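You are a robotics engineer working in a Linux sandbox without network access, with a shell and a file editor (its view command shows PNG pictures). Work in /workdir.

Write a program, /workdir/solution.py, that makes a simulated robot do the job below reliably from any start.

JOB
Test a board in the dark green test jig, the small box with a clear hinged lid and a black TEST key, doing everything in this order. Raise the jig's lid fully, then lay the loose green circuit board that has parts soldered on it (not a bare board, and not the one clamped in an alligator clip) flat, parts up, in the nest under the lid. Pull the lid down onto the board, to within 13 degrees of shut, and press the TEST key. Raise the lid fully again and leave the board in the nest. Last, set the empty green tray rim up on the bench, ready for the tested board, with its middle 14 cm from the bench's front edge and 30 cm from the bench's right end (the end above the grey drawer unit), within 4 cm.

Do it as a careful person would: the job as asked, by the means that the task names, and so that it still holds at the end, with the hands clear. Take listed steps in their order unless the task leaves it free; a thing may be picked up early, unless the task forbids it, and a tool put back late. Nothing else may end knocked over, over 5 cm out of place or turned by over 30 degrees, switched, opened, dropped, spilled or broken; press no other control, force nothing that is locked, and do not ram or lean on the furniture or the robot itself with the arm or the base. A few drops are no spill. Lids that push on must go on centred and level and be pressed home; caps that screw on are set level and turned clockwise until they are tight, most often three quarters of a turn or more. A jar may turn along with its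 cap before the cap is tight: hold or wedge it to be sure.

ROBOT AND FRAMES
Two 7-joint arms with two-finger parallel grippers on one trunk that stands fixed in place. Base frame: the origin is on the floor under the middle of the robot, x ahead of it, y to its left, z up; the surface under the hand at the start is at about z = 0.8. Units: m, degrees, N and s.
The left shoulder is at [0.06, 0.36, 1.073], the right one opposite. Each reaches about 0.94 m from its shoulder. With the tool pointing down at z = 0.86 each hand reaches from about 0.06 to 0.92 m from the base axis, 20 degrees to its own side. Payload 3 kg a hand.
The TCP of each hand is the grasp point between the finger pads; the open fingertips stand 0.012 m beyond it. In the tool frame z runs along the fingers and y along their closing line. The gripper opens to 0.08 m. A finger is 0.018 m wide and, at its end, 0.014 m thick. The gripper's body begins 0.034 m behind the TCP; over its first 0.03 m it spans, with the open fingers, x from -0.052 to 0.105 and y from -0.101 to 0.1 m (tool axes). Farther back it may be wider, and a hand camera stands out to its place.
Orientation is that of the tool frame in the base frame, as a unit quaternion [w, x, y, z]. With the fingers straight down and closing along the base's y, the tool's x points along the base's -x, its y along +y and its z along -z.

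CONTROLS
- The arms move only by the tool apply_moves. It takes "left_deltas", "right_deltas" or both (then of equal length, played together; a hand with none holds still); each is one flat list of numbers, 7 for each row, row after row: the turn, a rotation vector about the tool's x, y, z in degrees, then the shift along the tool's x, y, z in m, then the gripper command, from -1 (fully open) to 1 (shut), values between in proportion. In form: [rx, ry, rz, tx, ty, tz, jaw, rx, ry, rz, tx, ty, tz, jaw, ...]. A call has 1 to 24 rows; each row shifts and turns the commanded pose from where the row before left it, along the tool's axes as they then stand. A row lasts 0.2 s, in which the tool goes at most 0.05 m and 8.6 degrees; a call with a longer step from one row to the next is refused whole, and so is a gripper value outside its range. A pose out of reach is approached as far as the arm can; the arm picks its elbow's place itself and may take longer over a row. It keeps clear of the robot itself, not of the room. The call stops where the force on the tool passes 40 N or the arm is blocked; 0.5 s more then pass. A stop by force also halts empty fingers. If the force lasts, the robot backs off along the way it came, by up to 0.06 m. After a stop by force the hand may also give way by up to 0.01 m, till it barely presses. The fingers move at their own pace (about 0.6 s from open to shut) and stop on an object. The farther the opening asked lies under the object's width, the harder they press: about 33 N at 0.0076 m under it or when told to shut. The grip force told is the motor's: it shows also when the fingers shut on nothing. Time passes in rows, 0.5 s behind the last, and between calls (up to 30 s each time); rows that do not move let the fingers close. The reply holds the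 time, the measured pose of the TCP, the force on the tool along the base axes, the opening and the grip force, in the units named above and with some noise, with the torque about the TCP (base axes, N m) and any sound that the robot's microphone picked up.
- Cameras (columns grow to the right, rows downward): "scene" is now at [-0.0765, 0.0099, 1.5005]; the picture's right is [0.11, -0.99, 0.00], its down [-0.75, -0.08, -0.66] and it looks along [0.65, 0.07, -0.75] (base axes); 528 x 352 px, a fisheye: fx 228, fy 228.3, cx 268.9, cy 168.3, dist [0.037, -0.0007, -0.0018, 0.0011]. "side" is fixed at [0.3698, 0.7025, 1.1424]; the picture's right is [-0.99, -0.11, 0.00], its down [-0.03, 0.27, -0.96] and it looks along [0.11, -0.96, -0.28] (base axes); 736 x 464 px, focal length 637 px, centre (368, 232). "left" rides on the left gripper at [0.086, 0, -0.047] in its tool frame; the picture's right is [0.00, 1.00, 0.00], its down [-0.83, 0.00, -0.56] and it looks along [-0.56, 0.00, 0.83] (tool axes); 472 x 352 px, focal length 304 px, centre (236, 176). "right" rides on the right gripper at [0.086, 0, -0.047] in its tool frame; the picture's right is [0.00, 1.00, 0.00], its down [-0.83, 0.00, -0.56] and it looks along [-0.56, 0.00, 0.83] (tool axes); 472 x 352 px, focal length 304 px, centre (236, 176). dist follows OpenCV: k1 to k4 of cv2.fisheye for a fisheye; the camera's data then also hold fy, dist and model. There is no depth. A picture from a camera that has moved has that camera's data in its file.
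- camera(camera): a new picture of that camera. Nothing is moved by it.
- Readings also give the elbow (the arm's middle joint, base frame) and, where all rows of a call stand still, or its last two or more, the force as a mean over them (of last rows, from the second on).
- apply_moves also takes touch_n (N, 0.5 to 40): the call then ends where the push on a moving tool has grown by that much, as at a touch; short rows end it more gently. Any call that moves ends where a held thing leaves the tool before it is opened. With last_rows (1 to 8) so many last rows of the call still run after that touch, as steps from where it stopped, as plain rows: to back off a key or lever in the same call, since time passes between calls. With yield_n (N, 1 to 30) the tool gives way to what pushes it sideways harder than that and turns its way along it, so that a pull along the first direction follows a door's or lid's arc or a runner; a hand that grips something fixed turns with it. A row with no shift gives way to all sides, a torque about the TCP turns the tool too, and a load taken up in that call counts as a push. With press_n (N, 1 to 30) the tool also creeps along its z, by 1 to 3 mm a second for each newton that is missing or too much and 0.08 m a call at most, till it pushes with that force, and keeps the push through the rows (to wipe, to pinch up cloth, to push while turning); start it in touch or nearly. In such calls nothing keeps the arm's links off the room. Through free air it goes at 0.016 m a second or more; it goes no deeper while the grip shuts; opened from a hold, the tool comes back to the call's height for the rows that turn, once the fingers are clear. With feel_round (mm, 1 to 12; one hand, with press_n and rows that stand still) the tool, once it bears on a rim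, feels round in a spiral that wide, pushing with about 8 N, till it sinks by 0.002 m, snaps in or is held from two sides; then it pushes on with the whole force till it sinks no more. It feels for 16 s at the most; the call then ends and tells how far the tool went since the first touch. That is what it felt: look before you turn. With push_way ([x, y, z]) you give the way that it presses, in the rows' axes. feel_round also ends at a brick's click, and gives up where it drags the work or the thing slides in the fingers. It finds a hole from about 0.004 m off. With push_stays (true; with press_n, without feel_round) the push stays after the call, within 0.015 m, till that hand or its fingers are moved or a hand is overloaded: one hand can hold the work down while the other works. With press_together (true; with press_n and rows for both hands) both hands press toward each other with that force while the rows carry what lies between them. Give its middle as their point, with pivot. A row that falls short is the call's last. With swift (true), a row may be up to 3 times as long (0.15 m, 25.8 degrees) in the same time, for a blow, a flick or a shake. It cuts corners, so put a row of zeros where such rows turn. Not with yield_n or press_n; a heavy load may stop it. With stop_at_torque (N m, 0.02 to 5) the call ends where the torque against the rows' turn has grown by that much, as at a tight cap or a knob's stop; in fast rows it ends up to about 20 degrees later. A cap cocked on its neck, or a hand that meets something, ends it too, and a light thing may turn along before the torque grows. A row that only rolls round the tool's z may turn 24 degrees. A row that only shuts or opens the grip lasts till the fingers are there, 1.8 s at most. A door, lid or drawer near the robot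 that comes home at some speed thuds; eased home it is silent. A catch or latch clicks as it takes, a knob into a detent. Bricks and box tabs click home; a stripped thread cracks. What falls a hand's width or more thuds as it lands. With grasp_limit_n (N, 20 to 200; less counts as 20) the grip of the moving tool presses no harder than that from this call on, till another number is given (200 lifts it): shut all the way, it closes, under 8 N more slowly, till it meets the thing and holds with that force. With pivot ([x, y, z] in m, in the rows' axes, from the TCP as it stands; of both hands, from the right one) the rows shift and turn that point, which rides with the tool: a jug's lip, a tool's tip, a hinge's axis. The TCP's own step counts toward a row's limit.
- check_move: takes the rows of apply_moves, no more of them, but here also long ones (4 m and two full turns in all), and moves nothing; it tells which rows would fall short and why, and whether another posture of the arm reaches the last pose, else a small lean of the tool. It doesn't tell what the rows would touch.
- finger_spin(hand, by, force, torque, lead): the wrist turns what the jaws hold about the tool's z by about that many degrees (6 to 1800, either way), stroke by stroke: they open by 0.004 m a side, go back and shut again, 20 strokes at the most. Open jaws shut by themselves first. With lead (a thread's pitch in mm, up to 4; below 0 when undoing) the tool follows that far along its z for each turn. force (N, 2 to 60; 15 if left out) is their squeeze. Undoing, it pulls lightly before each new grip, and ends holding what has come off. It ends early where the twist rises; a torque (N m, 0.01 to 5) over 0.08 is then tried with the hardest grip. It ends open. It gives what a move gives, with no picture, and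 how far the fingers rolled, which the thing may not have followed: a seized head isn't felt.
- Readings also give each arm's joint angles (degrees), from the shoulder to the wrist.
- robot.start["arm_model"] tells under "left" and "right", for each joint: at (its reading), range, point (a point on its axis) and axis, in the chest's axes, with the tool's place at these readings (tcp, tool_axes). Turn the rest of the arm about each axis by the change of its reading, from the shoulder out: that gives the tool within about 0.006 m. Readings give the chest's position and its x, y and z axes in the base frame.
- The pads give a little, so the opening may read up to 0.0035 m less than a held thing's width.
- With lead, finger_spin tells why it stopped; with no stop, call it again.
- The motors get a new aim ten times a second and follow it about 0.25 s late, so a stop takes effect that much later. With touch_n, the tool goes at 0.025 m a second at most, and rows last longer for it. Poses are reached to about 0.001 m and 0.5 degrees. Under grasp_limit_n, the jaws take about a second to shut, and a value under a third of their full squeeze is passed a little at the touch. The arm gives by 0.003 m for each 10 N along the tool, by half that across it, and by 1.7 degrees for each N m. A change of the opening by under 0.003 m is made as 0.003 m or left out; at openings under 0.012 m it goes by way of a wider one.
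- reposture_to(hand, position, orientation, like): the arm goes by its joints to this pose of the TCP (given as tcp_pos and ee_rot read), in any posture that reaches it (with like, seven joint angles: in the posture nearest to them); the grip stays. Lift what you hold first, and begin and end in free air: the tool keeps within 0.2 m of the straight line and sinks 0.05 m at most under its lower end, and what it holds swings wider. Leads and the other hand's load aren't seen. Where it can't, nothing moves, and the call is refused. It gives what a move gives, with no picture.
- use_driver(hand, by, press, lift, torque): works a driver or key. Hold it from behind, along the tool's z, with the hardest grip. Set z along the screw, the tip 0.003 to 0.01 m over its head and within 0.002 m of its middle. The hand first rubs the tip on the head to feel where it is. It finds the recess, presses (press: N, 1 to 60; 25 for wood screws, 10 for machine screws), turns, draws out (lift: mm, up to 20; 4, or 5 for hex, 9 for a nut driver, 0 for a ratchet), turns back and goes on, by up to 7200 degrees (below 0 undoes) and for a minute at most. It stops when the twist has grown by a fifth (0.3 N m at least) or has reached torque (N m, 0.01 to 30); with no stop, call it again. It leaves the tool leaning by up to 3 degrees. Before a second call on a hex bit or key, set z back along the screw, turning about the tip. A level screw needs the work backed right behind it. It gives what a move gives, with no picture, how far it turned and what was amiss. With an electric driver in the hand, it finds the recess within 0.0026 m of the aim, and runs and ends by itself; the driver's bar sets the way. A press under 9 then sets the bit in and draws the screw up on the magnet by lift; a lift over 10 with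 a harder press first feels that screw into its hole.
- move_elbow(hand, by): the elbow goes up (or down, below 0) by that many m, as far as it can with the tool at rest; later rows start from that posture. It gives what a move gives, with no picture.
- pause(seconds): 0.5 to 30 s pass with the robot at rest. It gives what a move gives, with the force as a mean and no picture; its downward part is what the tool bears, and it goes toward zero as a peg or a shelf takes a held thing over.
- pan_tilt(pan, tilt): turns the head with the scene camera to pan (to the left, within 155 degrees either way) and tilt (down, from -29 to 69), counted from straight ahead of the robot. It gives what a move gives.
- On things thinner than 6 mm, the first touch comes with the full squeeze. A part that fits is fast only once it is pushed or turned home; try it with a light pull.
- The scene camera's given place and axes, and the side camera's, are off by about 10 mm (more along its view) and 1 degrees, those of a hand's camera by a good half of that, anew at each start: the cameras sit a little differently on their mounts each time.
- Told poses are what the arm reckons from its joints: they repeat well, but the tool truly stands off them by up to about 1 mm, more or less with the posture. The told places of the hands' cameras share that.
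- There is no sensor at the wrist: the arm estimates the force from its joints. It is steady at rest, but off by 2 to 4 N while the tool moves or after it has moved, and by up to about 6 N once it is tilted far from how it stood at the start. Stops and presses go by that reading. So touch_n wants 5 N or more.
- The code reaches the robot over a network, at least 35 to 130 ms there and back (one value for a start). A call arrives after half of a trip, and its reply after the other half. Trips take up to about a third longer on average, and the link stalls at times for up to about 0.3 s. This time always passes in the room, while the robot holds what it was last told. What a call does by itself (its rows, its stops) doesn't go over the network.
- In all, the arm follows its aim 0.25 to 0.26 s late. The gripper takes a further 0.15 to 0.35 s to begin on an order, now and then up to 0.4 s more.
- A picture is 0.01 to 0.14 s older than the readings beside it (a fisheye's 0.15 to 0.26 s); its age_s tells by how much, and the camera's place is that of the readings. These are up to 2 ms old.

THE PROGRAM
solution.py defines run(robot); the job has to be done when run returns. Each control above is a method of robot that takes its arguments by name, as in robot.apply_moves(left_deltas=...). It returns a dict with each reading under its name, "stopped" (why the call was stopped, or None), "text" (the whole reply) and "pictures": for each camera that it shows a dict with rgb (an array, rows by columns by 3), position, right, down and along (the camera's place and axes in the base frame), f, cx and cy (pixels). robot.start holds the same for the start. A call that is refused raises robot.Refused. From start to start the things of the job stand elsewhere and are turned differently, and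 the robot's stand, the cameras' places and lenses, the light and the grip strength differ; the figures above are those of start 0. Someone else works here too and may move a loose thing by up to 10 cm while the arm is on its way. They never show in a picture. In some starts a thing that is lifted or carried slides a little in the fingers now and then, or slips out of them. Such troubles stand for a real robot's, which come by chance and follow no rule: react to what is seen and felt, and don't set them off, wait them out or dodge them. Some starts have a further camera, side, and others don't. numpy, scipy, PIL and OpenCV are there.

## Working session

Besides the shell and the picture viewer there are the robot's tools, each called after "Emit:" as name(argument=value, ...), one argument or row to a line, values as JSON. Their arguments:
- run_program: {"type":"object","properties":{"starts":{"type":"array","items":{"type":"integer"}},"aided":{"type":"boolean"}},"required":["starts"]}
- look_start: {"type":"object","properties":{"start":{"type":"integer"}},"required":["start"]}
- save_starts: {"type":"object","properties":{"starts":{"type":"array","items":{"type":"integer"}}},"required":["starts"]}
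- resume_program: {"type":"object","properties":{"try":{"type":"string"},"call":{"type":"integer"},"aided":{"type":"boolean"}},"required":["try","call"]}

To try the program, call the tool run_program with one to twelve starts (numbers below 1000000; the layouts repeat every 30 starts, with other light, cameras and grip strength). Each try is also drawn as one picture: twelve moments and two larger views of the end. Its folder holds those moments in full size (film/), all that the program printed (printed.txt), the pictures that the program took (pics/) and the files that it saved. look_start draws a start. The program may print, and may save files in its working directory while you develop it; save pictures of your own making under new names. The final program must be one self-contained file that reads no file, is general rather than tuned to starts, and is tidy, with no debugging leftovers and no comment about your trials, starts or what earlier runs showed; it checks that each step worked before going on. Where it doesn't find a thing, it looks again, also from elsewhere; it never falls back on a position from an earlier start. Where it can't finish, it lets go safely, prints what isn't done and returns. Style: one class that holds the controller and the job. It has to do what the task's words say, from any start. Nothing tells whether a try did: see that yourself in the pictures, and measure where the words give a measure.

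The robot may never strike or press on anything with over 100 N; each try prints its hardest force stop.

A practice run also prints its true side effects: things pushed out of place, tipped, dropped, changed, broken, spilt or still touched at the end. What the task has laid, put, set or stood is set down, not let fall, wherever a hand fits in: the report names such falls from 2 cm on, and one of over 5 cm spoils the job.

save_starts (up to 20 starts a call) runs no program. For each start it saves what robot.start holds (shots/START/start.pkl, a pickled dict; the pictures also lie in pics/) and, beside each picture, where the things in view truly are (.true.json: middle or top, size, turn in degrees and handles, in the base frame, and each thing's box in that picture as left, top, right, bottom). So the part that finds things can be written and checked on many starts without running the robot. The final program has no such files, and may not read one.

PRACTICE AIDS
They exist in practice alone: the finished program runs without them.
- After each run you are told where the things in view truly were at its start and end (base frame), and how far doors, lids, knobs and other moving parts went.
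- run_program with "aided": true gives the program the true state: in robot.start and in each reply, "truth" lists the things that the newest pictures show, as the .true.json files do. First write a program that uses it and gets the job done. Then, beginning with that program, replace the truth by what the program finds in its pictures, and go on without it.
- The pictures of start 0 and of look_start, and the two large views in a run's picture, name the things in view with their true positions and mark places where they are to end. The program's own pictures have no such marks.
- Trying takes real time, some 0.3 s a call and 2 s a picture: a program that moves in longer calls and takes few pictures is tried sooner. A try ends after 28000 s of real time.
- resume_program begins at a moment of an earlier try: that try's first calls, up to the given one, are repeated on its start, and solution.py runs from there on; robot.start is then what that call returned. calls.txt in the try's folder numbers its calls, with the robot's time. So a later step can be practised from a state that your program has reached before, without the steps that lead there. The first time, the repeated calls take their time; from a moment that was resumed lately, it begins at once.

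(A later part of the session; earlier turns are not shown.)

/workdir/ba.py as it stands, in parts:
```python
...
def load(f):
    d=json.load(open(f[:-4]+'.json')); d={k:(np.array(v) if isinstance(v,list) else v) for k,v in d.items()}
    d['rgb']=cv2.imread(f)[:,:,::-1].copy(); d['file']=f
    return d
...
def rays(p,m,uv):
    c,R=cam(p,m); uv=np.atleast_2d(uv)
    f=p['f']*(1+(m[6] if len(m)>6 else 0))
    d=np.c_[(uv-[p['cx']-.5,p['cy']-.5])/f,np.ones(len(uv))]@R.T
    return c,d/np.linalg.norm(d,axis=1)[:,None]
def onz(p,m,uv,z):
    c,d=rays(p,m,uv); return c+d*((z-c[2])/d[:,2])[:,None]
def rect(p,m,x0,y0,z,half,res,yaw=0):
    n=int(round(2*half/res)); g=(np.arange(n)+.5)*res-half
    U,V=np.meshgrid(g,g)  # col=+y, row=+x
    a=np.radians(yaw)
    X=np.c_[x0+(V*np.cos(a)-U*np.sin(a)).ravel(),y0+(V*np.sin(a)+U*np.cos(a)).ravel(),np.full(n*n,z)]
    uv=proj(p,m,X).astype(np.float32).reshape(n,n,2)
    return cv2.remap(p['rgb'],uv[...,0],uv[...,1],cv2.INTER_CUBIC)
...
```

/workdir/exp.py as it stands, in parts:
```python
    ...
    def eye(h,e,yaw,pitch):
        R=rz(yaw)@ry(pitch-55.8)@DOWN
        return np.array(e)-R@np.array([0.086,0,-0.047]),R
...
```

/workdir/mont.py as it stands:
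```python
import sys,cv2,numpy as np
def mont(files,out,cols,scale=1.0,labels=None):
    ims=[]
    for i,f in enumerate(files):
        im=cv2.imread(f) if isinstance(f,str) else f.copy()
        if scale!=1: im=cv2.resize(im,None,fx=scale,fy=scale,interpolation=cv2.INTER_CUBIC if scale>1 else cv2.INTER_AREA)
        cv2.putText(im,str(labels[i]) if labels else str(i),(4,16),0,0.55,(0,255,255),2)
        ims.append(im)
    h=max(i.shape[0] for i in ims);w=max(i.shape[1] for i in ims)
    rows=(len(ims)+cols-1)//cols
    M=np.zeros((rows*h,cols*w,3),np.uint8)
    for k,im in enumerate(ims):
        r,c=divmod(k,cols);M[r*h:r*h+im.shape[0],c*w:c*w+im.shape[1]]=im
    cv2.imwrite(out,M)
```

```bash
cd /workdir; cat > c2.py <<'E'
import pickle,sys,numpy as np,cv2
from ba import *
from mont import mont
from scipy import ndimage as ni
M=pickle.load(open('mounts.pkl','rb'))
def tips(rgbs):
    bright=np.max([cv2.GaussianBlur(r.max(2).astype(np.float32),(0,0),0.6) for r in rgbs],0)
    k=4
    big=cv2.resize(bright[220:],None,fx=k,fy=k,interpolation=cv2.INTER_LINEAR)
    level=(np.percentile(big,4)+np.median(big))/2
    dark=ni.binary_opening(big<level,np.ones((21,21)))
    lab,n=ni.label(dark)
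    out=[]
    for side in (-1,1):
        half=lab[:,:lab.shape[1]//2] if side<0 else lab[:,lab.shape[1]//2:]
        blob=lab==np.bincount(half[half>0]).argmax()
        rows=np.flatnonzero(blob.sum(1)>15*k)
        band=blob[rows[0]+2*k:rows[0]+6*k]
        cols=np.flatnonzero(band.all(0))
        top=blob[:,cols[3*k:-3*k]].argmax(0).mean()
        inner=(band.shape[1]-band[:,::-1].argmax(1) if side<0 else band.argmax(1)).mean()
        out.append([inner/k-.5,top/k-.5+220])
    return np.array(out),bright
if __name__=='__main__':
  ims=[];A=[]
  for (s,h),m in M.items():
    D=pickle.load(open(f'runs/011_start{s}/data.pkl','rb'))
    Q=[d for d in D if d['hand']==h and d['tag'] in('survey','dance')][:5]
    uv,br=tips([d['pic']['rgb'] for d in Q])
    d=Q[0];p,R=d['pose']
    c,dr=rays(d['pic'],m,uv); c=R.T@(c-p); dr=dr@R
    w=d['opening']/2
    X=[c+dr[i]*((-w,w)[i]-c[1])/dr[i][1] for i in(0,1)]
    Xz=[c+dr[i]*(0.009-c[0])/dr[i][0] for i in(0,1)]
    print(s,h,d['opening'],np.round(uv.ravel(),1),np.round(np.ravel(Xz)*1000,1)); A.append(np.ravel(Xz)*1000)
    im=cv2.cvtColor(cv2.resize(br[250:].astype(np.uint8),None,fx=2,fy=2,interpolation=cv2.INTER_CUBIC),cv2.COLOR_GRAY2BGR)
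    for u,v in uv: cv2.circle(im,(int(2*u+1),int(2*(v-250)+1)),2,(0,0,255),-1)
    ims.append(im)
  print(np.mean(A,0),np.std(A,0))
  mont(ims,'v/a.png',2)
E
python c2.py
```

```text
1 right 0.0799 [ 97.3 282.1 359.8 283.6] [  9.  -37.9  10.7   9.   39.1  10.8]
1 left 0.0799 [ 96.3 275.4 382.8 278.5] [  9.  -37.7   8.6   9.   38.2   8.2]
2 right 0.0799 [133.4 276.9 383.4 279.7] [  9.  -38.6  11.4   9.   37.9  11.5]
2 left 0.0799 [114.  282.4 352.3 282.6] [  9.  -37.5   9.5   9.   39.5   9.2]
8 right 0.0799 [ 82.8 285.3 349.4 282.1] [  9.  -38.6  11.2   9.   37.4  11.7]
8 left 0.0799 [120.2 261.1 354.6 258.8] [  9.  -38.   10.2   9.   39.5  10.2]
11 right 0.0801 [111.9 267.9 345.5 268.2] [  9.  -39.1  11.1   9.   37.7  11.3]
11 left 0.0801 [ 97.1 277.3 355.5 276.7] [  9.  -37.5   9.3   9.   39.3   9.3]
14 right 0.0799 [ 98.5 249.2 327.4 248.8] [  9.  -38.2  10.8   9.   36.9  11. ]
14 left 0.0799 [114.5 285.8 366.1 288.5] [  9.  -39.3  11.    9.   37.9  10.6]
20 right 0.0802 [129.4 269.  379.6 270. ] [  9.  -38.2   8.2   9.   36.7   8.3]
20 left 0.0802 [ 97.7 277.7 355.7 279.4] [  9.  -38.3   8.5   9.   36.5   8.3]
[  9.     -38.2408  10.0449   9.      38.0499  10.0294] [0.     0.5452 1.1183 0.     1.0247 1.2779]
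```

View /workdir/v/a.png

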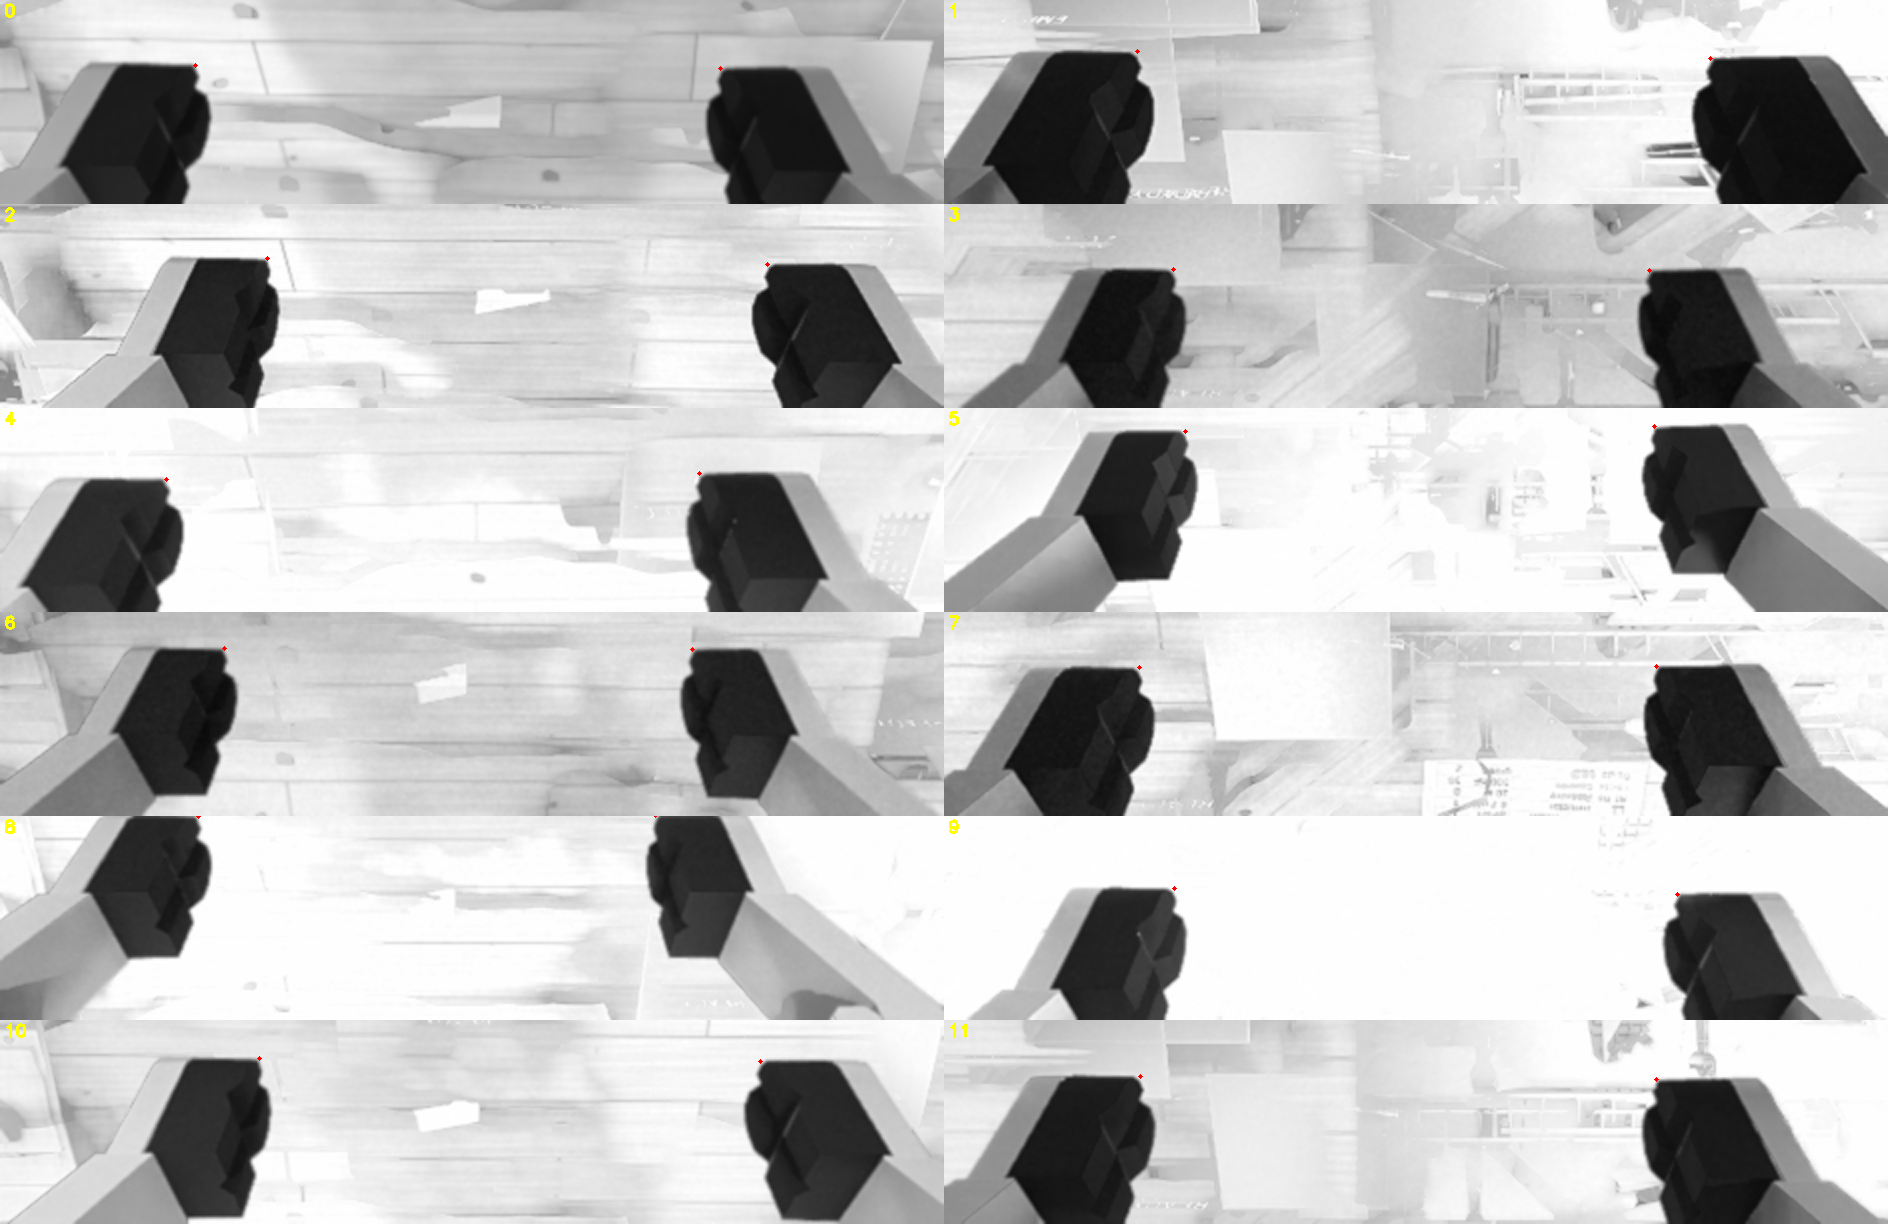

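```bash
mkdir -p /workdir/dev; cd /workdir; cat > dev/p0_head.py <<'E'
"""Tests a circuit board in the test jig and sets the pass tray ready."""
from itertools import combinations, product
from types import SimpleNamespace

import cv2
import numpy as np
from scipy import ndimage
from scipy.optimize import least_squares
from scipy.spatial.transform import Rotation

MM = 0.001
BENCH_Z = 0.8
UP = np.array([0.0, 0.0, 1.0])
DOWN = np.diag([-1.0, 1.0, -1.0])

# The hand, in tool axes.
MAX_OPENING = 0.08
CAMERA_AT = np.array([0.086, 0.0, -0.047])
CAMERA_PITCH = 55.8
PAD_CORNERS = np.array([[9.0, -38.15, 10.05], [9.0, 38.15, 10.05]]) * MM
E
cat > dev/p1_geom.py <<'E'


def about(axis, degrees):
    return Rotation.from_euler(axis, degrees, degrees=True).as_matrix()


def wrap(degrees, period=360):
    return (degrees + period / 2) % period - period / 2


def frame(at, yaw):
    """A level frame: its origin and its turn about the vertical."""
    return SimpleNamespace(at=np.array(at, float), yaw=float(wrap(yaw)), axes=about("z", yaw))


def placed(base, points):
    return base.at + np.asarray(points) @ base.axes.T


def corners(box):
    """The eight corners, in m, of a box given as x, y and z ranges in mm."""
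    return np.array(list(product(box[0:2], box[2:4], box[4:6]))) * MM


def mounted(shot, mount):
    """The shot with its camera's place corrected by a shift and a turn."""
    view = SimpleNamespace(**vars(shot))
    view.eye = shot.eye + shot.axes @ mount[:3]
    view.axes = shot.axes @ Rotation.from_rotvec(mount[3:]).as_matrix()
    return view


def project(view, points):
    local = (points - view.eye) @ view.axes
    return local[..., :2] / np.maximum(local[..., 2:], 1e-3) * view.f + view.centre


def rays(view, pixels):
    ways = np.c_[(pixels - view.centre) / view.f, np.ones(len(pixels))] @ view.axes.T
    return ways / np.linalg.norm(ways, axis=1, keepdims=True)


def pad_corners(shots):
    """Pixels of the open pads' inner tips: the pads alone are dark in every shot."""
    zoom, first = 4, 190
    bright = np.max([shot.rgb[first:].max(2) for shot in shots], 0).astype(np.float32)
    bright = cv2.resize(cv2.GaussianBlur(bright, (0, 0), 0.6), None, fx=zoom, fy=zoom)
    dark = bright < (np.percentile(bright, 2) + np.median(bright)) / 2
    dark = cv2.morphologyEx(dark.astype(np.uint8), cv2.MORPH_OPEN, np.ones((21, 21)))
    labels = ndimage.label(dark)[0]
    tips = []
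    for side, half in enumerate(np.array_split(labels, 2, axis=1)):
        pad = labels == np.bincount(half[half > 0], minlength=2)[1:].argmax() + 1
        row = np.argmax(pad.sum(1) > 15 * zoom)
        band = pad[row + 2 * zoom:row + 6 * zoom]
        columns = np.flatnonzero(band.all(0))[3 * zoom:-3 * zoom]
        if len(columns) == 0:
            return None
        inner = band.argmax(1) if side else band.shape[1] - band[:, ::-1].argmax(1)
        tips.append([inner.mean(), pad[:, columns].argmax(0).mean() + first * zoom])
    return np.array(tips) / zoom - 0.5


def fit_mount(shots):
    """How the camera sits on the hand, from the pads and from features seen twice."""
    tips = pad_corners(shots)
    if tips is None:
        return None
    sift = cv2.SIFT_create(1500, contrastThreshold=0.015)
    features = []
    for shot in shots:
        grey = cv2.cvtColor(shot.rgb, cv2.COLOR_RGB2GRAY)[:int(tips[:, 1].min()) - 8]
        keys, marks = sift.detectAndCompute(grey, None)
        features.append((np.array([key.pt for key in keys]) - 0.25, marks))
    pairs = []
    for i, j in combinations(range(len(shots)), 2):
        found = cv2.BFMatcher().knnMatch(features[i][1], features[j][1], k=2)
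        good = [(a.queryIdx, a.trainIdx) for a, b in found if a.distance < 0.7 * b.distance]
        if len(good) > 5:
            first, second = np.array(good).T
            pairs.append((i, j, features[i][0][first], features[j][0][second]))
    pads = shots[0].tcp + PAD_CORNERS @ shots[0].tool.T

    def misfit(mount, slack):
        views = [mounted(shot, mount) for shot in shots]
        errors = [(project(views[0], pads) - tips).ravel() * 20, mount / 0.005]
        for i, j, here, there in pairs:
            base = views[j].eye - views[i].eye
            normals = np.cross(base, rays(views[i], here))
            normals /= np.linalg.norm(normals, axis=1, keepdims=True)
            gap = (normals * rays(views[j], there)).sum(1) * views[j].f
            errors.append(gap / np.hypot(1, gap / slack))
        return np.concatenate(errors)

    mount = np.zeros(6)
    for slack in (4.0, 1.5, 0.7):
        mount = least_squares(misfit, mount, x_scale=MM, args=(slack,)).x
    return mount
E
cat > dev/util.py <<'E'
import pickle,glob,sys,os,numpy as np,cv2
sys.path.insert(0,'/workdir')
from mont import mont
np.set_printoptions(precision=4,suppress=True,linewidth=200)
def lib(*parts):
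    g={}
    src=''.join(open(f).read() for f in sorted(glob.glob('/workdir/dev/p[0-9]*.py')) if not parts or int(os.path.basename(f)[1]) in parts)
    exec(compile(src,'lib','exec'),g); return g
from types import SimpleNamespace as NS
def shot(d):
    p=d['pic']; A=np.c_[p['right'],p['down'],p['along']]; U,_,V=np.linalg.svd(A)
    return NS(rgb=np.ascontiguousarray(p['rgb']),eye=np.array(p['position']),axes=U@V,f=p['f'],centre=np.array([p['cx']-.5,p['cy']-.5]),tcp=d['pose'][0],tool=d['pose'][1],opening=d['opening'],tag=d['tag'],hand=d['hand'],truth=d['truth'])
def data(run): return [shot(d) for d in pickle.load(open(f'/workdir/runs/{run}/data.pkl','rb'))]
E
cat > c3.py <<'E'
from dev.util import *
globals().update(lib())
import time
M0=pickle.load(open('mounts.pkl','rb')); M={}
for s in (1,2,8,11,14,20):
    D=data(f'011_start{s}')
    for h in('right','left'):
        P=[d for d in D if d.hand==h and d.tag in('survey','dance')]
        t=time.time();a=fit_mount(P[:4]);t=time.time()-t;b=fit_mount(P)
        f=lambda m:np.round(np.r_[m[:3]*1000,np.degrees(m[3:])],2)
        print(s,h[0],f(a),f(b-a),f(M0[s,h]-b)[3:],round(t,1))
        M[s,h]=b
pickle.dump(M,open('mounts2.pkl','wb'))
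E
python c3.py
```

```text
1 r [ 1.29  1.67  1.64  0.06 -0.04 -0.45] [-0.41  0.74 -0.3   0.49  0.27  0.04] [-0.21 -0.2  -0.02] 0.3
1 l [-0.65  4.05  9.79  0.01 -0.64 -0.41] [-0.43 -0.35  0.11 -0.27  0.25 -0.04] [ 0.21 -0.04  0.28] 0.3
2 r [-5.72  0.91 -3.81 -0.18 -0.64 -0.46] [ 0.38 -0.07 -0.04 -0.   -0.14  0.11] [-0.12  0.03 -0.06] 0.5
2 l [ 0.25 -3.22 -6.17 -0.07 -0.31 -0.03] [-0.32 -0.31  0.04 -0.19  0.17 -0.06] [ 0.04 -0.24  0.28] 0.5
8 r [ 6.48  1.11  2.18 -0.01  0.46  0.5 ] [ 1.64  0.35  0.08  0.18 -0.82  0.28] [-0.28  0.43 -0.46] 0.4
8 l [-1.04  4.8  -7.88  0.18  0.26  0.54] [-0.38  0.52 -0.19  0.31  0.17 -0.03] [-0.05 -0.16  0.  ] 0.3
11 r [ 3.28  1.76 -9.87 -0.06 -0.05 -0.1 ] [ 1.27  0.23 -0.02  0.12 -0.59  0.19] [-0.33  0.26 -0.21] 0.3
11 l [ 3.13  2.01  1.21  0.16 -0.17  0.15] [-0.34  0.   -0.01 -0.01  0.16 -0.03] [ 0.08 -0.23  0.11] 0.3
14 r [  8.51   8.64 -12.95  -0.18   0.09   0.14] [ 0.38  0.27  0.07  0.13 -0.2   0.06] [-0.14  0.17 -0.11] 0.2
14 l [-0.35 -2.13 -1.2  -0.01 -0.43 -0.51] [-0.35 -0.11  0.09 -0.08  0.18 -0.06] [-0.22  0.12  0.21] 0.4
20 r [-5.7   1.74 -3.11 -0.01  0.05 -0.24] [ 0.25 -0.63  0.1  -0.38 -0.11  0.05] [ 0.2   0.04 -0.09] 0.4
20 l [ 2.72 -0.27  0.72 -0.2   0.2  -0.45] [-0.05 -0.13 -0.05 -0.08  0.04 -0.01] [0.23 0.19 0.05] 0.4
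```

```bash
cd /workdir; cat > c4.py <<'E'
from ba import *
from mont import mont
import glob
ims=[]
def green(im):
    f=im.astype(float)+8; return (f[...,1]>1.12*f[...,0])&(f[...,1]>1.12*f[...,2])
for s in (4,5,7,9):
    fs=sorted(glob.glob(f'runs/010_start{s}/pics/*left.png'))
    for f in (fs[2],fs[-1]):
        p=load(f); z=0.804 if f==fs[2] else 0.801
        uv=np.array([[236,280 if f==fs[2] else 245]],float)
        c=onz(p,np.zeros(6),uv,z)[0]
        for it in range(2):
            im=rect(p,np.zeros(6),c[0],c[1],z,0.035,0.0002)
            g=cv2.morphologyEx(green(im).astype(np.uint8),cv2.MORPH_OPEN,np.ones((4,4)))
            g=cv2.morphologyEx(g,cv2.MORPH_CLOSE,np.ones((25,25)))
            n,l,st,ce=cv2.connectedComponentsWithStats(g); k=1+st[1:,4].argmax()
            (u,v),(w,h),a=cv2.minAreaRect(np.argwhere(l==k)[:,::-1].astype(np.float32))
            c=c+np.array([(v+.5)*0.0002-0.035,(u+.5)*0.0002-0.035,0])
        a=(a+45)%90-45
        im=rect(p,np.zeros(6),c[0],c[1],z,0.022,0.0001,yaw=-a)[40:400,:,::-1].copy()
        for t in range(-20,21,5):
            cv2.line(im,(220+t*10,0),(220+t*10,8),(255,255,255)); cv2.line(im,(0,180+t*10),(8,180+t*10),(255,255,255))
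        ims.append(im)
mont(ims,'v/a.png',4,1.2)
E
python c4.py
```

```text
(no output)
```

View /workdir/v/a.png

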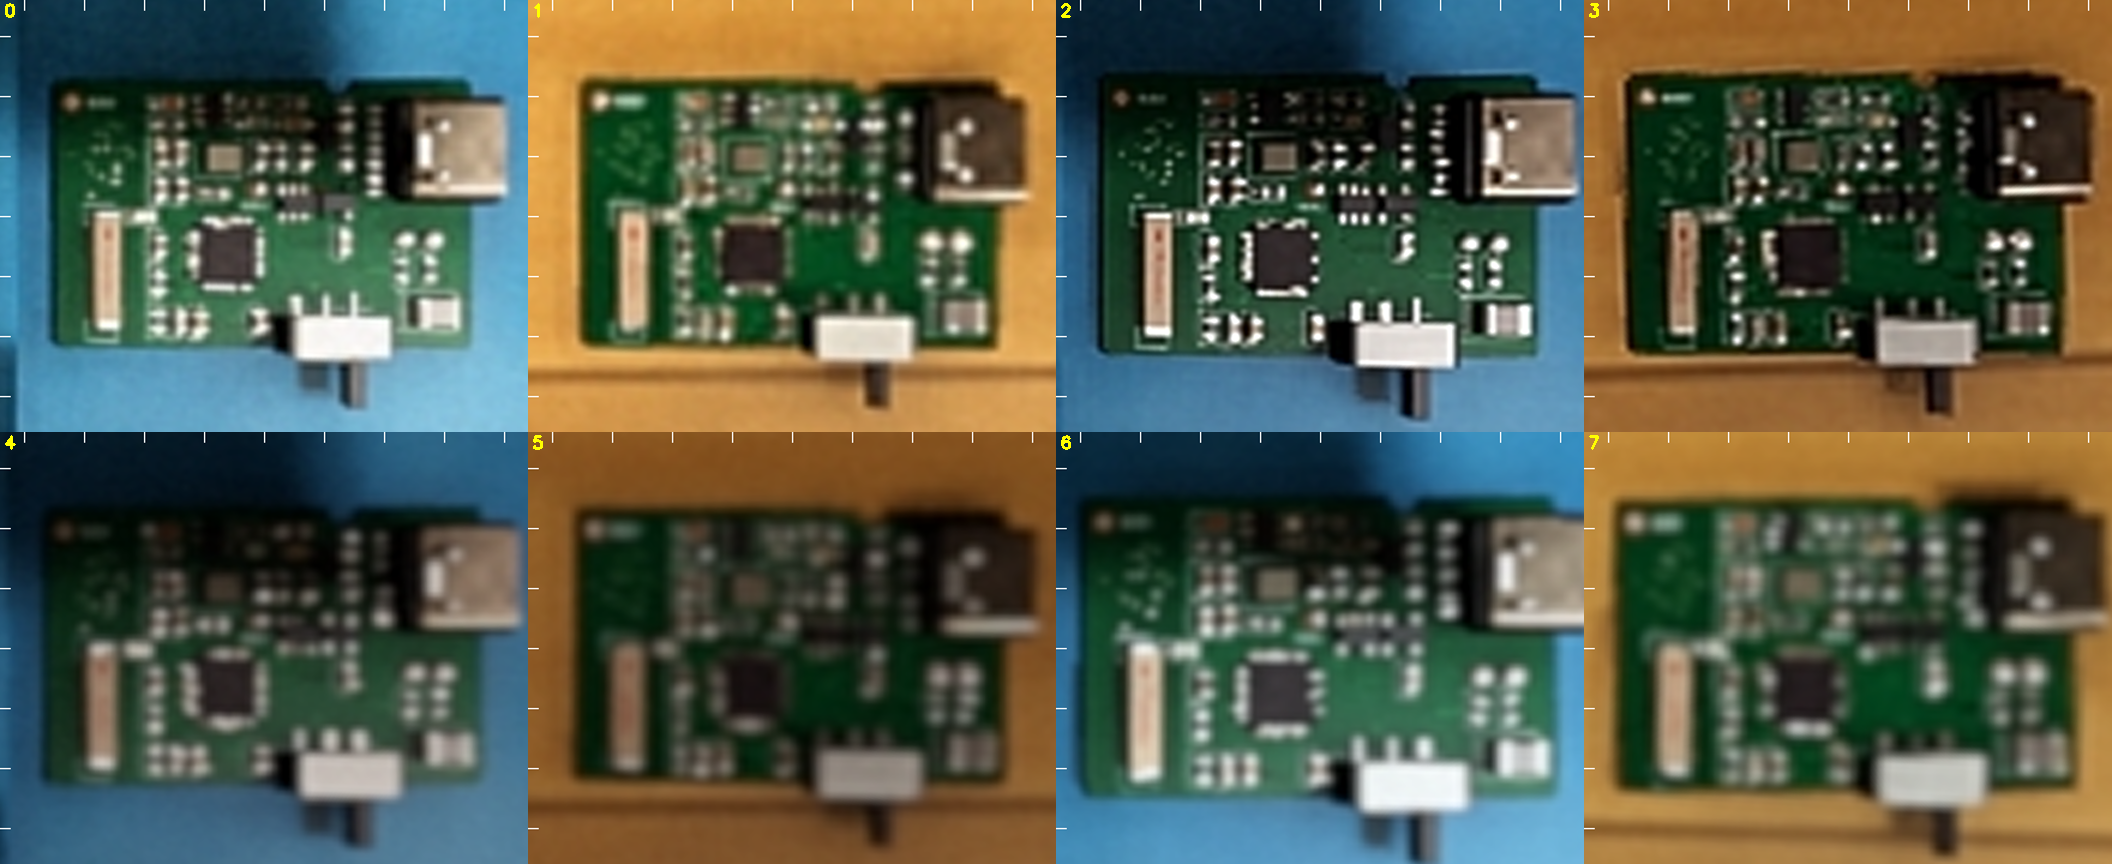

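```bash
cd /workdir; cat > dev/p2_vision.py <<'E'


def rectify(view, base, half, step, image=None):
    """The view on the plane of a frame: rows run along its x, columns along its y."""
    rows, columns = np.round(np.asarray(half) / step).astype(int)
    origin = placed(base, [-rows * step, -columns * step, 0]) - view.eye
    plane = np.c_[base.axes[:, 1] * step, base.axes[:, 0] * step, origin]
    lens = np.array([[view.f, 0, view.centre[0]], [0, view.f, view.centre[1]], [0, 0, 1]])
    return cv2.warpPerspective(
        view.rgb if image is None else image, lens @ view.axes.T @ plane,
        (2 * columns + 1, 2 * rows + 1), flags=cv2.INTER_LINEAR | cv2.WARP_INVERSE_MAP)
E
cat > c5.py <<'E'
from dev.util import *
globals().update(lib())
M=pickle.load(open('mounts2.pkl','rb'))
ims=[]
def grid(im,step,half):
    im=np.ascontiguousarray((255*(im[:,:,::-1]/255.)**0.7).astype(np.uint8)); 
    for t in range(-80,81,10):
        a=int(round((t*MM+half[1])/step)); b=int(round((t*MM+half[0])/step))
        cv2.line(im,(a,0),(a,12 if t else 30),(255,255,255)); cv2.line(im,(0,b),(12 if t else 30,b),(255,255,255))
    return im
for s,i in ((1,6),(2,6),(14,14),(8,14)):
    D=data(f'011_start{s}'); v=mounted(D[i],M[s,'right']); N=np.array(v.truth['test jig nest']['top']); N[2]=0.840
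    half=(0.08,0.065)
    ims.append(grid(rectify(v,frame(N,0),half,0.0002),0.0002,half))
    print(v.eye-N)
mont(ims,'v/a.png',4,0.85)
ims=[]
for s in (1,2,14):
    D=data(f'011_start{s}'); v=mounted(D[11],M[s,'right']); N=np.array(v.truth['test jig nest']['top']); N[2]=0.840
    b=NS(at=N+[-0.066,0,-0.02],axes=np.c_[[0,0,-1],[0,1,0],[1,0,0]])
    half=(0.03,0.065)
    ims.append(grid(rectify(v,b,half,0.0002),0.0002,half))
mont(ims,'v/b.png',3,1)
a=cv2.imread('v/a.png');b=cv2.imread('v/b.png');b=np.pad(b,((0,0),(0,a.shape[1]-b.shape[1]),(0,0)));cv2.imwrite('v/a.png',np.r_[a,b])
E
python c5.py
```

```text
[-0.0331  0.0015  0.1963]
[-0.0357 -0.0058  0.2007]
[-0.0695  0.0068  0.116 ]
[-0.0665  0.0067  0.1017]
```

View /workdir/v/a.png

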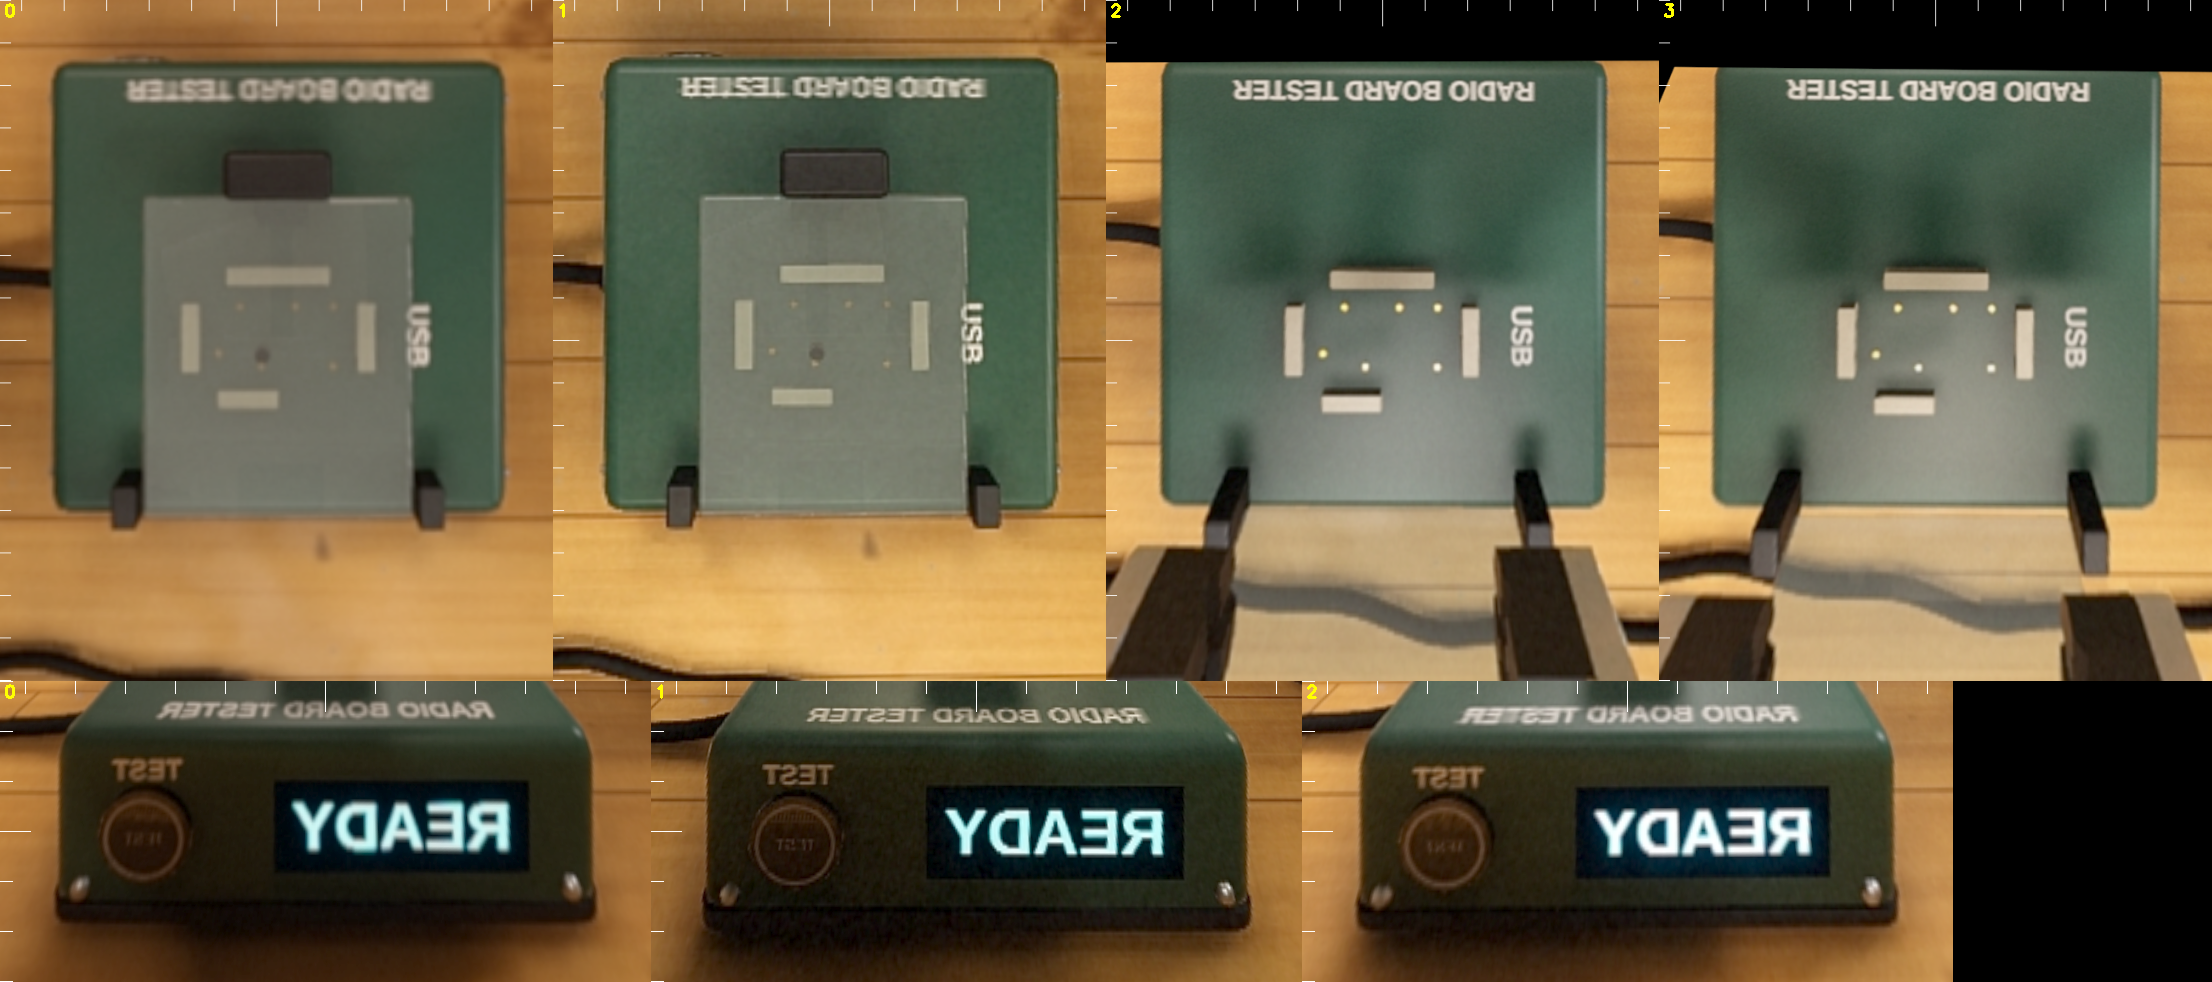

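```bash
cd /workdir; cat >> dev/p0_head.py <<'E'

# Things as boxes in mm (x, y and z ranges) with a colour, drawn in this order.
BLACK, GREY, WHITE, PALE = (35, 32, 32), (135, 135, 120), (215, 215, 210), (185, 175, 150)

# The board: x toward its slide switch, y toward its USB socket, z up from its underside.
BOARD = [
    ((-11.4, 11.4, -17.6, 17.6, 0, 1), (22, 85, 48)),
    ((-10, -1, -9.3, -6.3, 1, 1.4), GREY),
    ((-6.5, -1, -6.3, 7.5, 1, 1.4), (90, 110, 85)),
    ((-10, -6.5, -6.3, 7.5, 1, 1.4), (65, 80, 60)),
    ((1, 10.4, -9.3, -7.9, 1, 1.4), GREY),
    ((8, 10.4, -7.9, -4.7, 1, 1.4), GREY),
    ((1.3, 6, 11, 15, 1, 1.3), (95, 135, 105)),
    ((0, 6.8, -6.5, 0, 1, 1.2), GREY),
    ((0.9, 5.9, -5.8, -0.8, 1, 1.9), BLACK),
    ((-0.4, 10, -14.9, -12.5, 1, 2), PALE),
    ((7, 9.8, 12.4, 15.7, 1, 2.3), PALE),
    ((-9.8, -0.9, 10.7, 18, 1, 4.2), (105, 92, 80)),
    ((12, 16.2, 5.6, 7.2, 1.5, 3), BLACK),
    ((8.4, 12, 1, 9, 1, 3.4), WHITE),
]

# The jig: origin in the middle of the nest on its top, x toward the hinge.
NEST = [
    ((-16.3, -12.3, -12, 12, 0, 2.2), PALE),
    ((12.3, 16.3, -14, 0, 0, 2.2), PALE),
    ((-8.2, 8.2, -22.5, -18.5, 0, 2.2), PALE),
    ((-8.2, 8.2, 18.5, 22.5, 0, 2.2), PALE),
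]
JIG = [
    ((-64.5, 40.5, -53, 53, -40, -1), (45, 80, 58)),
    ((-60.3, -55.2, -35, 36, 0, 0), GREY),
    ((-7, 7.5, 30.5, 35.5, 0, 0), GREY),
    ((31, 40, -35, -30, 0, 14), BLACK),
    ((31, 40, 30, 35, 0, 14), BLACK),
] + NEST
JIG_HEIGHT = 0.04
E
cat >> dev/p2_vision.py <<'E'


def tones(rgb, step):
    """Fine detail of brightness and two hue ratios: what shadows change least."""
    red, green, blue = np.log(rgb.astype(np.float32) + 12).transpose(2, 0, 1)
    light = (red + green + blue) / 3
    detail = light - cv2.GaussianBlur(light, (0, 0), 6 * MM / step)
    return np.dstack([detail, red - green, blue - green])


def silhouette(view):
    """1 where the picture shows the room, 0 where it shows the hand's own fingers."""
    clear = np.ones(view.rgb.shape[:2], np.uint8)
    inner = view.opening / MM / 2
    for side in (-1, 1):
        tip = corners((-10, 10, side * (inner - 1), side * (inner + 15), -12, 12))
        root = corners((-12, 12, side * inner, side * (inner + 28), -30, -12))
        for part in (tip, root):
            outline = project(view, view.tcp + part @ view.tool.T)
            cv2.fillConvexPoly(clear, cv2.convexHull(outline.astype(np.int32)), 0)
    return clear


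def sketch(model, eye, half, step, ground):
    """A model as rectify would show it to an eye given in the model's own frame."""
    zoom = 3
    size = 2 * np.round(np.asarray(half) / step).astype(int) + 1
    canvas = np.full((*size * zoom, 3), ground, np.uint8)
    for box, colour in model:
        points = corners(box)
        flat = eye[:2] + (points[:, :2] - eye[:2]) * eye[2] / (eye[2] - points[:, 2:])
        pixels = (((flat / step + size / 2) * zoom - 0.5) * 16).astype(np.int32)[:, ::-1]
        for face, shade in ((pixels, 0.5), (pixels[1::2], 1.0)):
            cv2.fillConvexPoly(canvas, cv2.convexHull(face), [c * shade for c in colour], shift=4)
    small = cv2.resize(canvas, tuple(size[::-1]), interpolation=cv2.INTER_AREA)
    return cv2.GaussianBlur(small, (0, 0), 0.7)


def extent(model):
    return np.abs([corners(box) for box, _ in model]).max((0, 1))[:2]


def summit(values, index):
    """How far a parabola's top lies from the largest of some values."""
    if not 0 < index < len(values) - 1:
        return 0.0
    left, middle, right = values[index - 1:index + 2]
    return 0.5 * (right - left) / max(2 * middle - left - right, 1e-9)


def match(view, model, guess, reach, turns, step):
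    """The shift (within reach) and turn (one of turns) that fit a model best to a view."""
    half = np.round(extent(model) * 1.12 / step) * step
    wide = half + np.round(reach / step) * step
    clear = silhouette(view)
    found = []
    for turn in turns:
        base = frame(guess.at, guess.yaw + turn)
        image, seen = rectify(view, base, wide, step), rectify(view, base, wide, step, clear) > 0
        if seen.mean() < 0.1:
            return None
        rim = seen.copy()
        rim[2:-2, 2:-2] = False
        ground = np.median(image[rim if rim.any() else seen], axis=0)
        image[~seen] = ground
        drawn = sketch(model, (view.eye - base.at) @ base.axes, half, step, ground)
        if reach < half.min() / 2:
            rows, columns = (np.array(seen.shape) - drawn.shape[:2]) // 2
            drawn[~seen[rows:-rows, columns:-columns]] = ground
        scores = cv2.matchTemplate(tones(image, step), tones(drawn, step), cv2.TM_CCOEFF_NORMED)
        row, column = np.unravel_index(scores.argmax(), scores.shape)
        peak = np.array([row + summit(scores[:, column], row), column + summit(scores[row], column)])
        shift = (peak - (np.array(scores.shape) - 1) / 2) * step
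        found.append((scores.max(), placed(base, [*shift, 0])))
    scores = [score for score, _ in found]
    best = int(np.argmax(scores))
    turn = np.interp(best + summit(scores, best), range(len(turns)), turns)
    fit = frame(found[best][1], guess.yaw + turn)
    fit.score = float(scores[best])
    return fit


def locate(view, model, guess, reach, span):
    """Finds a model within reach (m) and span (degrees) of a guess, coarsely, then finely."""
    step = extent(model).max() / 25
    coarse = match(view, model, guess, reach, np.arange(-span, span + 1, 6.0), step)
    return coarse and match(view, model, coarse, 2.5 * step, np.linspace(-4.5, 4.5, 7), step / 3)
E
cat > c6.py <<'E'
from dev.util import *
globals().update(lib())
import time
M=pickle.load(open('mounts2.pkl','rb'))
rng=np.random.default_rng(0)
def fingers_only(P):
    tips=pad_corners(P); pads=P[0].tcp+PAD_CORNERS@P[0].tool.T
    return least_squares(lambda m:np.r_[(project(mounted(P[0],m),pads)-tips).ravel()*5,m/0.006],np.zeros(6),x_scale=MM).x
E={}
for s in (1,2,8,11,14,20):
    D=data(f'011_start{s}')
    P=[d for d in D if d.hand=='right' and d.tag in('survey','dance')]
    for name,m in (('sift',M[s,'right']),('fing',fingers_only(P[:4]))):
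      for i in (2,3,4,5,6,7,8,9,10,11,13,14,15,17,18):
        v=mounted(D[i],m); N=np.array(v.truth['test jig nest']['top']); N[2]=0.840
        g=frame(N+np.r_[rng.uniform(-.01,.01,2),0],rng.uniform(-5,5))
        t=time.time();f=locate(v,JIG,g,0.03,12);t=time.time()-t
        E.setdefault((name,i),[]).append([*((f.at-N)[:2]*1000),f.yaw,f.score,t])
for k,e in E.items(): print(k,np.round(np.mean(e,0),2),np.round(np.std(e,0),2),round(np.min(e,0)[3],2))
E
python c6.py
```

```text
('sift', 2) [-0.58 -0.96 -0.86  0.77  0.12] [1.05 1.25 0.71 0.08 0.01] 0.65
('sift', 3) [-2.27 -0.76 -0.72  0.65  0.11] [1.5  1.44 0.91 0.07 0.01] 0.57
('sift', 4) [-0.91 -0.62 -0.22  0.73  0.11] [0.89 1.01 0.29 0.05 0.01] 0.66
('sift', 5) [-1.22 -0.16  0.31  0.64  0.11] [0.72 0.5  0.3  0.02 0.01] 0.62
('sift', 6) [-0.83 -0.13 -0.29  0.82  0.11] [0.63 0.43 0.19 0.01 0.01] 0.8
('sift', 7) [-1.23 -0.4  -0.36  0.77  0.11] [0.79 0.73 0.25 0.02 0.01] 0.73
('sift', 8) [-0.92  0.56 -0.17  0.75  0.11] [1.06 0.76 0.18 0.02 0.01] 0.74
('sift', 9) [-1.8  -0.22 -0.19  0.61  0.1 ] [0.95 0.44 0.29 0.02 0.02] 0.59
('sift', 10) [-1.11 -0.16  0.33  0.64  0.1 ] [0.56 0.38 0.3  0.01 0.02] 0.61
('sift', 11) [-2.59 -0.37 -0.33  0.58  0.1 ] [0.75 0.35 0.53 0.04 0.01] 0.51
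('sift', 13) [-0.63 -0.04  0.29  0.72  0.11] [0.73 0.41 0.37 0.03 0.01] 0.67
('sift', 14) [-0.44  0.04  0.11  0.77  0.11] [0.76 0.12 0.38 0.02 0.01] 0.74
('sift', 15) [-0.63 -0.02  0.38  0.68  0.11] [0.95 0.54 0.37 0.03 0.02] 0.63
('sift', 17) [-2.66 -0.4  -0.53  0.58  0.1 ] [1.03 0.2  0.46 0.03 0.02] 0.52
('sift', 18) [ 1.82 -0.25 -0.24  0.62  0.1 ] [6.82 0.47 0.43 0.04 0.02] 0.53
('fing', 2) [-0.57  0.61 -0.48  0.78  0.1 ] [1.27 1.23 0.37 0.07 0.02] 0.66
('fing', 3) [-5.14  0.9  -0.44  0.62  0.1 ] [6.52 1.04 1.09 0.05 0.02] 0.57
('fing', 4) [-0.62  0.45 -0.11  0.73  0.1 ] [1.08 0.78 0.32 0.05 0.02] 0.66
('fing', 5) [-1.15  0.18  0.47  0.64  0.1 ] [0.7  0.45 0.34 0.02 0.02] 0.62
('fing', 6) [-0.7   0.23 -0.17  0.82  0.11] [0.73 0.5  0.19 0.01 0.01] 0.8
('fing', 7) [-1.46 -0.05 -0.21  0.77  0.11] [1.26 0.97 0.3  0.02 0.02] 0.73
('fing', 8) [-0.49  0.69  0.03  0.75  0.11] [0.74 0.97 0.15 0.02 0.02] 0.73
('fing', 9) [-1.64  0.31  0.02  0.61  0.11] [1.18 0.48 0.32 0.02 0.02] 0.59
('fing', 10) [-1.06  0.15  0.56  0.64  0.11] [0.63 0.36 0.29 0.02 0.02] 0.61
('fing', 11) [-2.54 -0.09 -0.1   0.58  0.11] [0.96 0.47 0.62 0.04 0.02] 0.5
('fing', 13) [-0.57  0.28  0.39  0.72  0.1 ] [0.78 0.32 0.35 0.03 0.02] 0.67
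('fing', 14) [-0.38  0.11  0.31  0.77  0.1 ] [0.81 0.19 0.3  0.02 0.02] 0.74
('fing', 15) [-0.52  0.43  0.62  0.69  0.11] [1.02 0.39 0.34 0.03 0.01] 0.63
('fing', 17) [-2.63 -0.13 -0.28  0.57  0.11] [1.08 0.41 0.35 0.04 0.01] 0.51
('fing', 18) [ 1.77 -0.06 -0.53  0.62  0.12] [6.27 0.38 0.63 0.04 0.01] 0.53
```

```bash
cd /workdir; python - <<'E'
import re
s=open('dev/p1_geom.py').read()
s=s[:s.index('def fit_mount')]+'''def fit_mount(shots):
    """The least shift and turn of the camera that put the pads where the shots show them."""
    tips = pad_corners(shots)
    if tips is None:
        return None
    pads = shots[0].tcp + PAD_CORNERS @ shots[0].tool.T

    def misfit(mount):
        return np.r_[(project(mounted(shots[0], mount), pads) - tips).ravel() * 5, mount / 0.006]

    fit = least_squares(misfit, np.zeros(6), x_scale=MM)
    return fit.x if fit.cost < 20 else None
'''
open('dev/p1_geom.py','w').write(s)
s=open('dev/p0_head.py').read()
s=s.replace('''    ((-64.5, 40.5, -53, 53, -40, -1), (45, 80, 58)),
''','''    ((-64.5, 40.5, -53, 53, -40, -1), (50, 56, 24)),
    ((-65, -65, -10, 41, -29, -11), BLACK),
    ((-65, -65, -6, 37, -25, -15), (170, 340, 350)),
    ((-64.5, 40.5, -53, 53, -1, -1), (45, 80, 58)),
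''')
open('dev/p0_head.py','w').write(s)
E
cat > c6.py <<'E'
from dev.util import *
globals().update(lib())
import time
rng=np.random.default_rng(0)
E={}
for s in (1,2,8,11,14,20):
    D=data(f'011_start{s}')
    m=fit_mount([d for d in D if d.hand=='right' and d.tag in('survey','dance')][:4])
    for i in (2,3,4,5,6,9,10,11,13,14,15,17,18):
        v=mounted(D[i],m); N=np.array(v.truth['test jig nest']['top']); N[2]=0.840
        g=frame(N+np.r_[rng.uniform(-.01,.01,2),0],rng.uniform(-5,5))
        t=time.time();f=locate(v,JIG,g,0.03,12);t=time.time()-t
        E.setdefault(('jig',i),[]).append([*((f.at-N)[:2]*1000),f.yaw,f.score,t])
        if i in(13,14):
            f=match(v,NEST,f,0.003,np.linspace(-2,2,5),0.0002)
            E.setdefault(('nest',i),[]).append([*((f.at-N)[:2]*1000),f.yaw,f.score,t])
    m=fit_mount([d for d in D if d.hand=='left' and d.tag in('survey','dance')][:4])
    for i in (0,25,26,27,28,29,30,32):
        v=mounted(D[i],m); N=np.array(D[-1].truth['finished circuit board']['centre']); N[2]=0.803
        g=frame(N+np.r_[rng.uniform(-.01,.01,2),0],rng.uniform(-180,180))
        t=time.time();f=locate(v,BOARD,g,0.03,180);t=time.time()-t
        E.setdefault(('brd',i),[]).append([*((f.at-N)[:2]*1000),f.yaw,f.score,t])
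        if i in (0,26):
          for name,off in (('bare',(-0.059,0.197,0)),('clamped',(-0.007,0.204,0.046))):
            c=N+off; c=v.eye+(c-v.eye)*(0.803-v.eye[2])/(c[2]-v.eye[2])
            f=locate(v,BOARD,frame(c,0),0.015,180)
            E.setdefault((name,i),[]).append([*((f.at-c)[:2]*1000),f.yaw,f.score,t])
for k,e in E.items(): print(k,np.round(np.mean(e,0),2),np.round(np.std(e,0),2),round(np.min(e,0)[3],2),round(np.max(e,0)[3],2))
E
python c6.py
```

```text
Traceback (most recent call last):
  File "/workdir/c6.py", line 22, in <module>
    E.setdefault(('brd',i),[]).append([*((f.at-N)[:2]*1000),f.yaw,f.score,t])
                                          ^^^^
AttributeError: 'NoneType' object has no attribute 'at'
```

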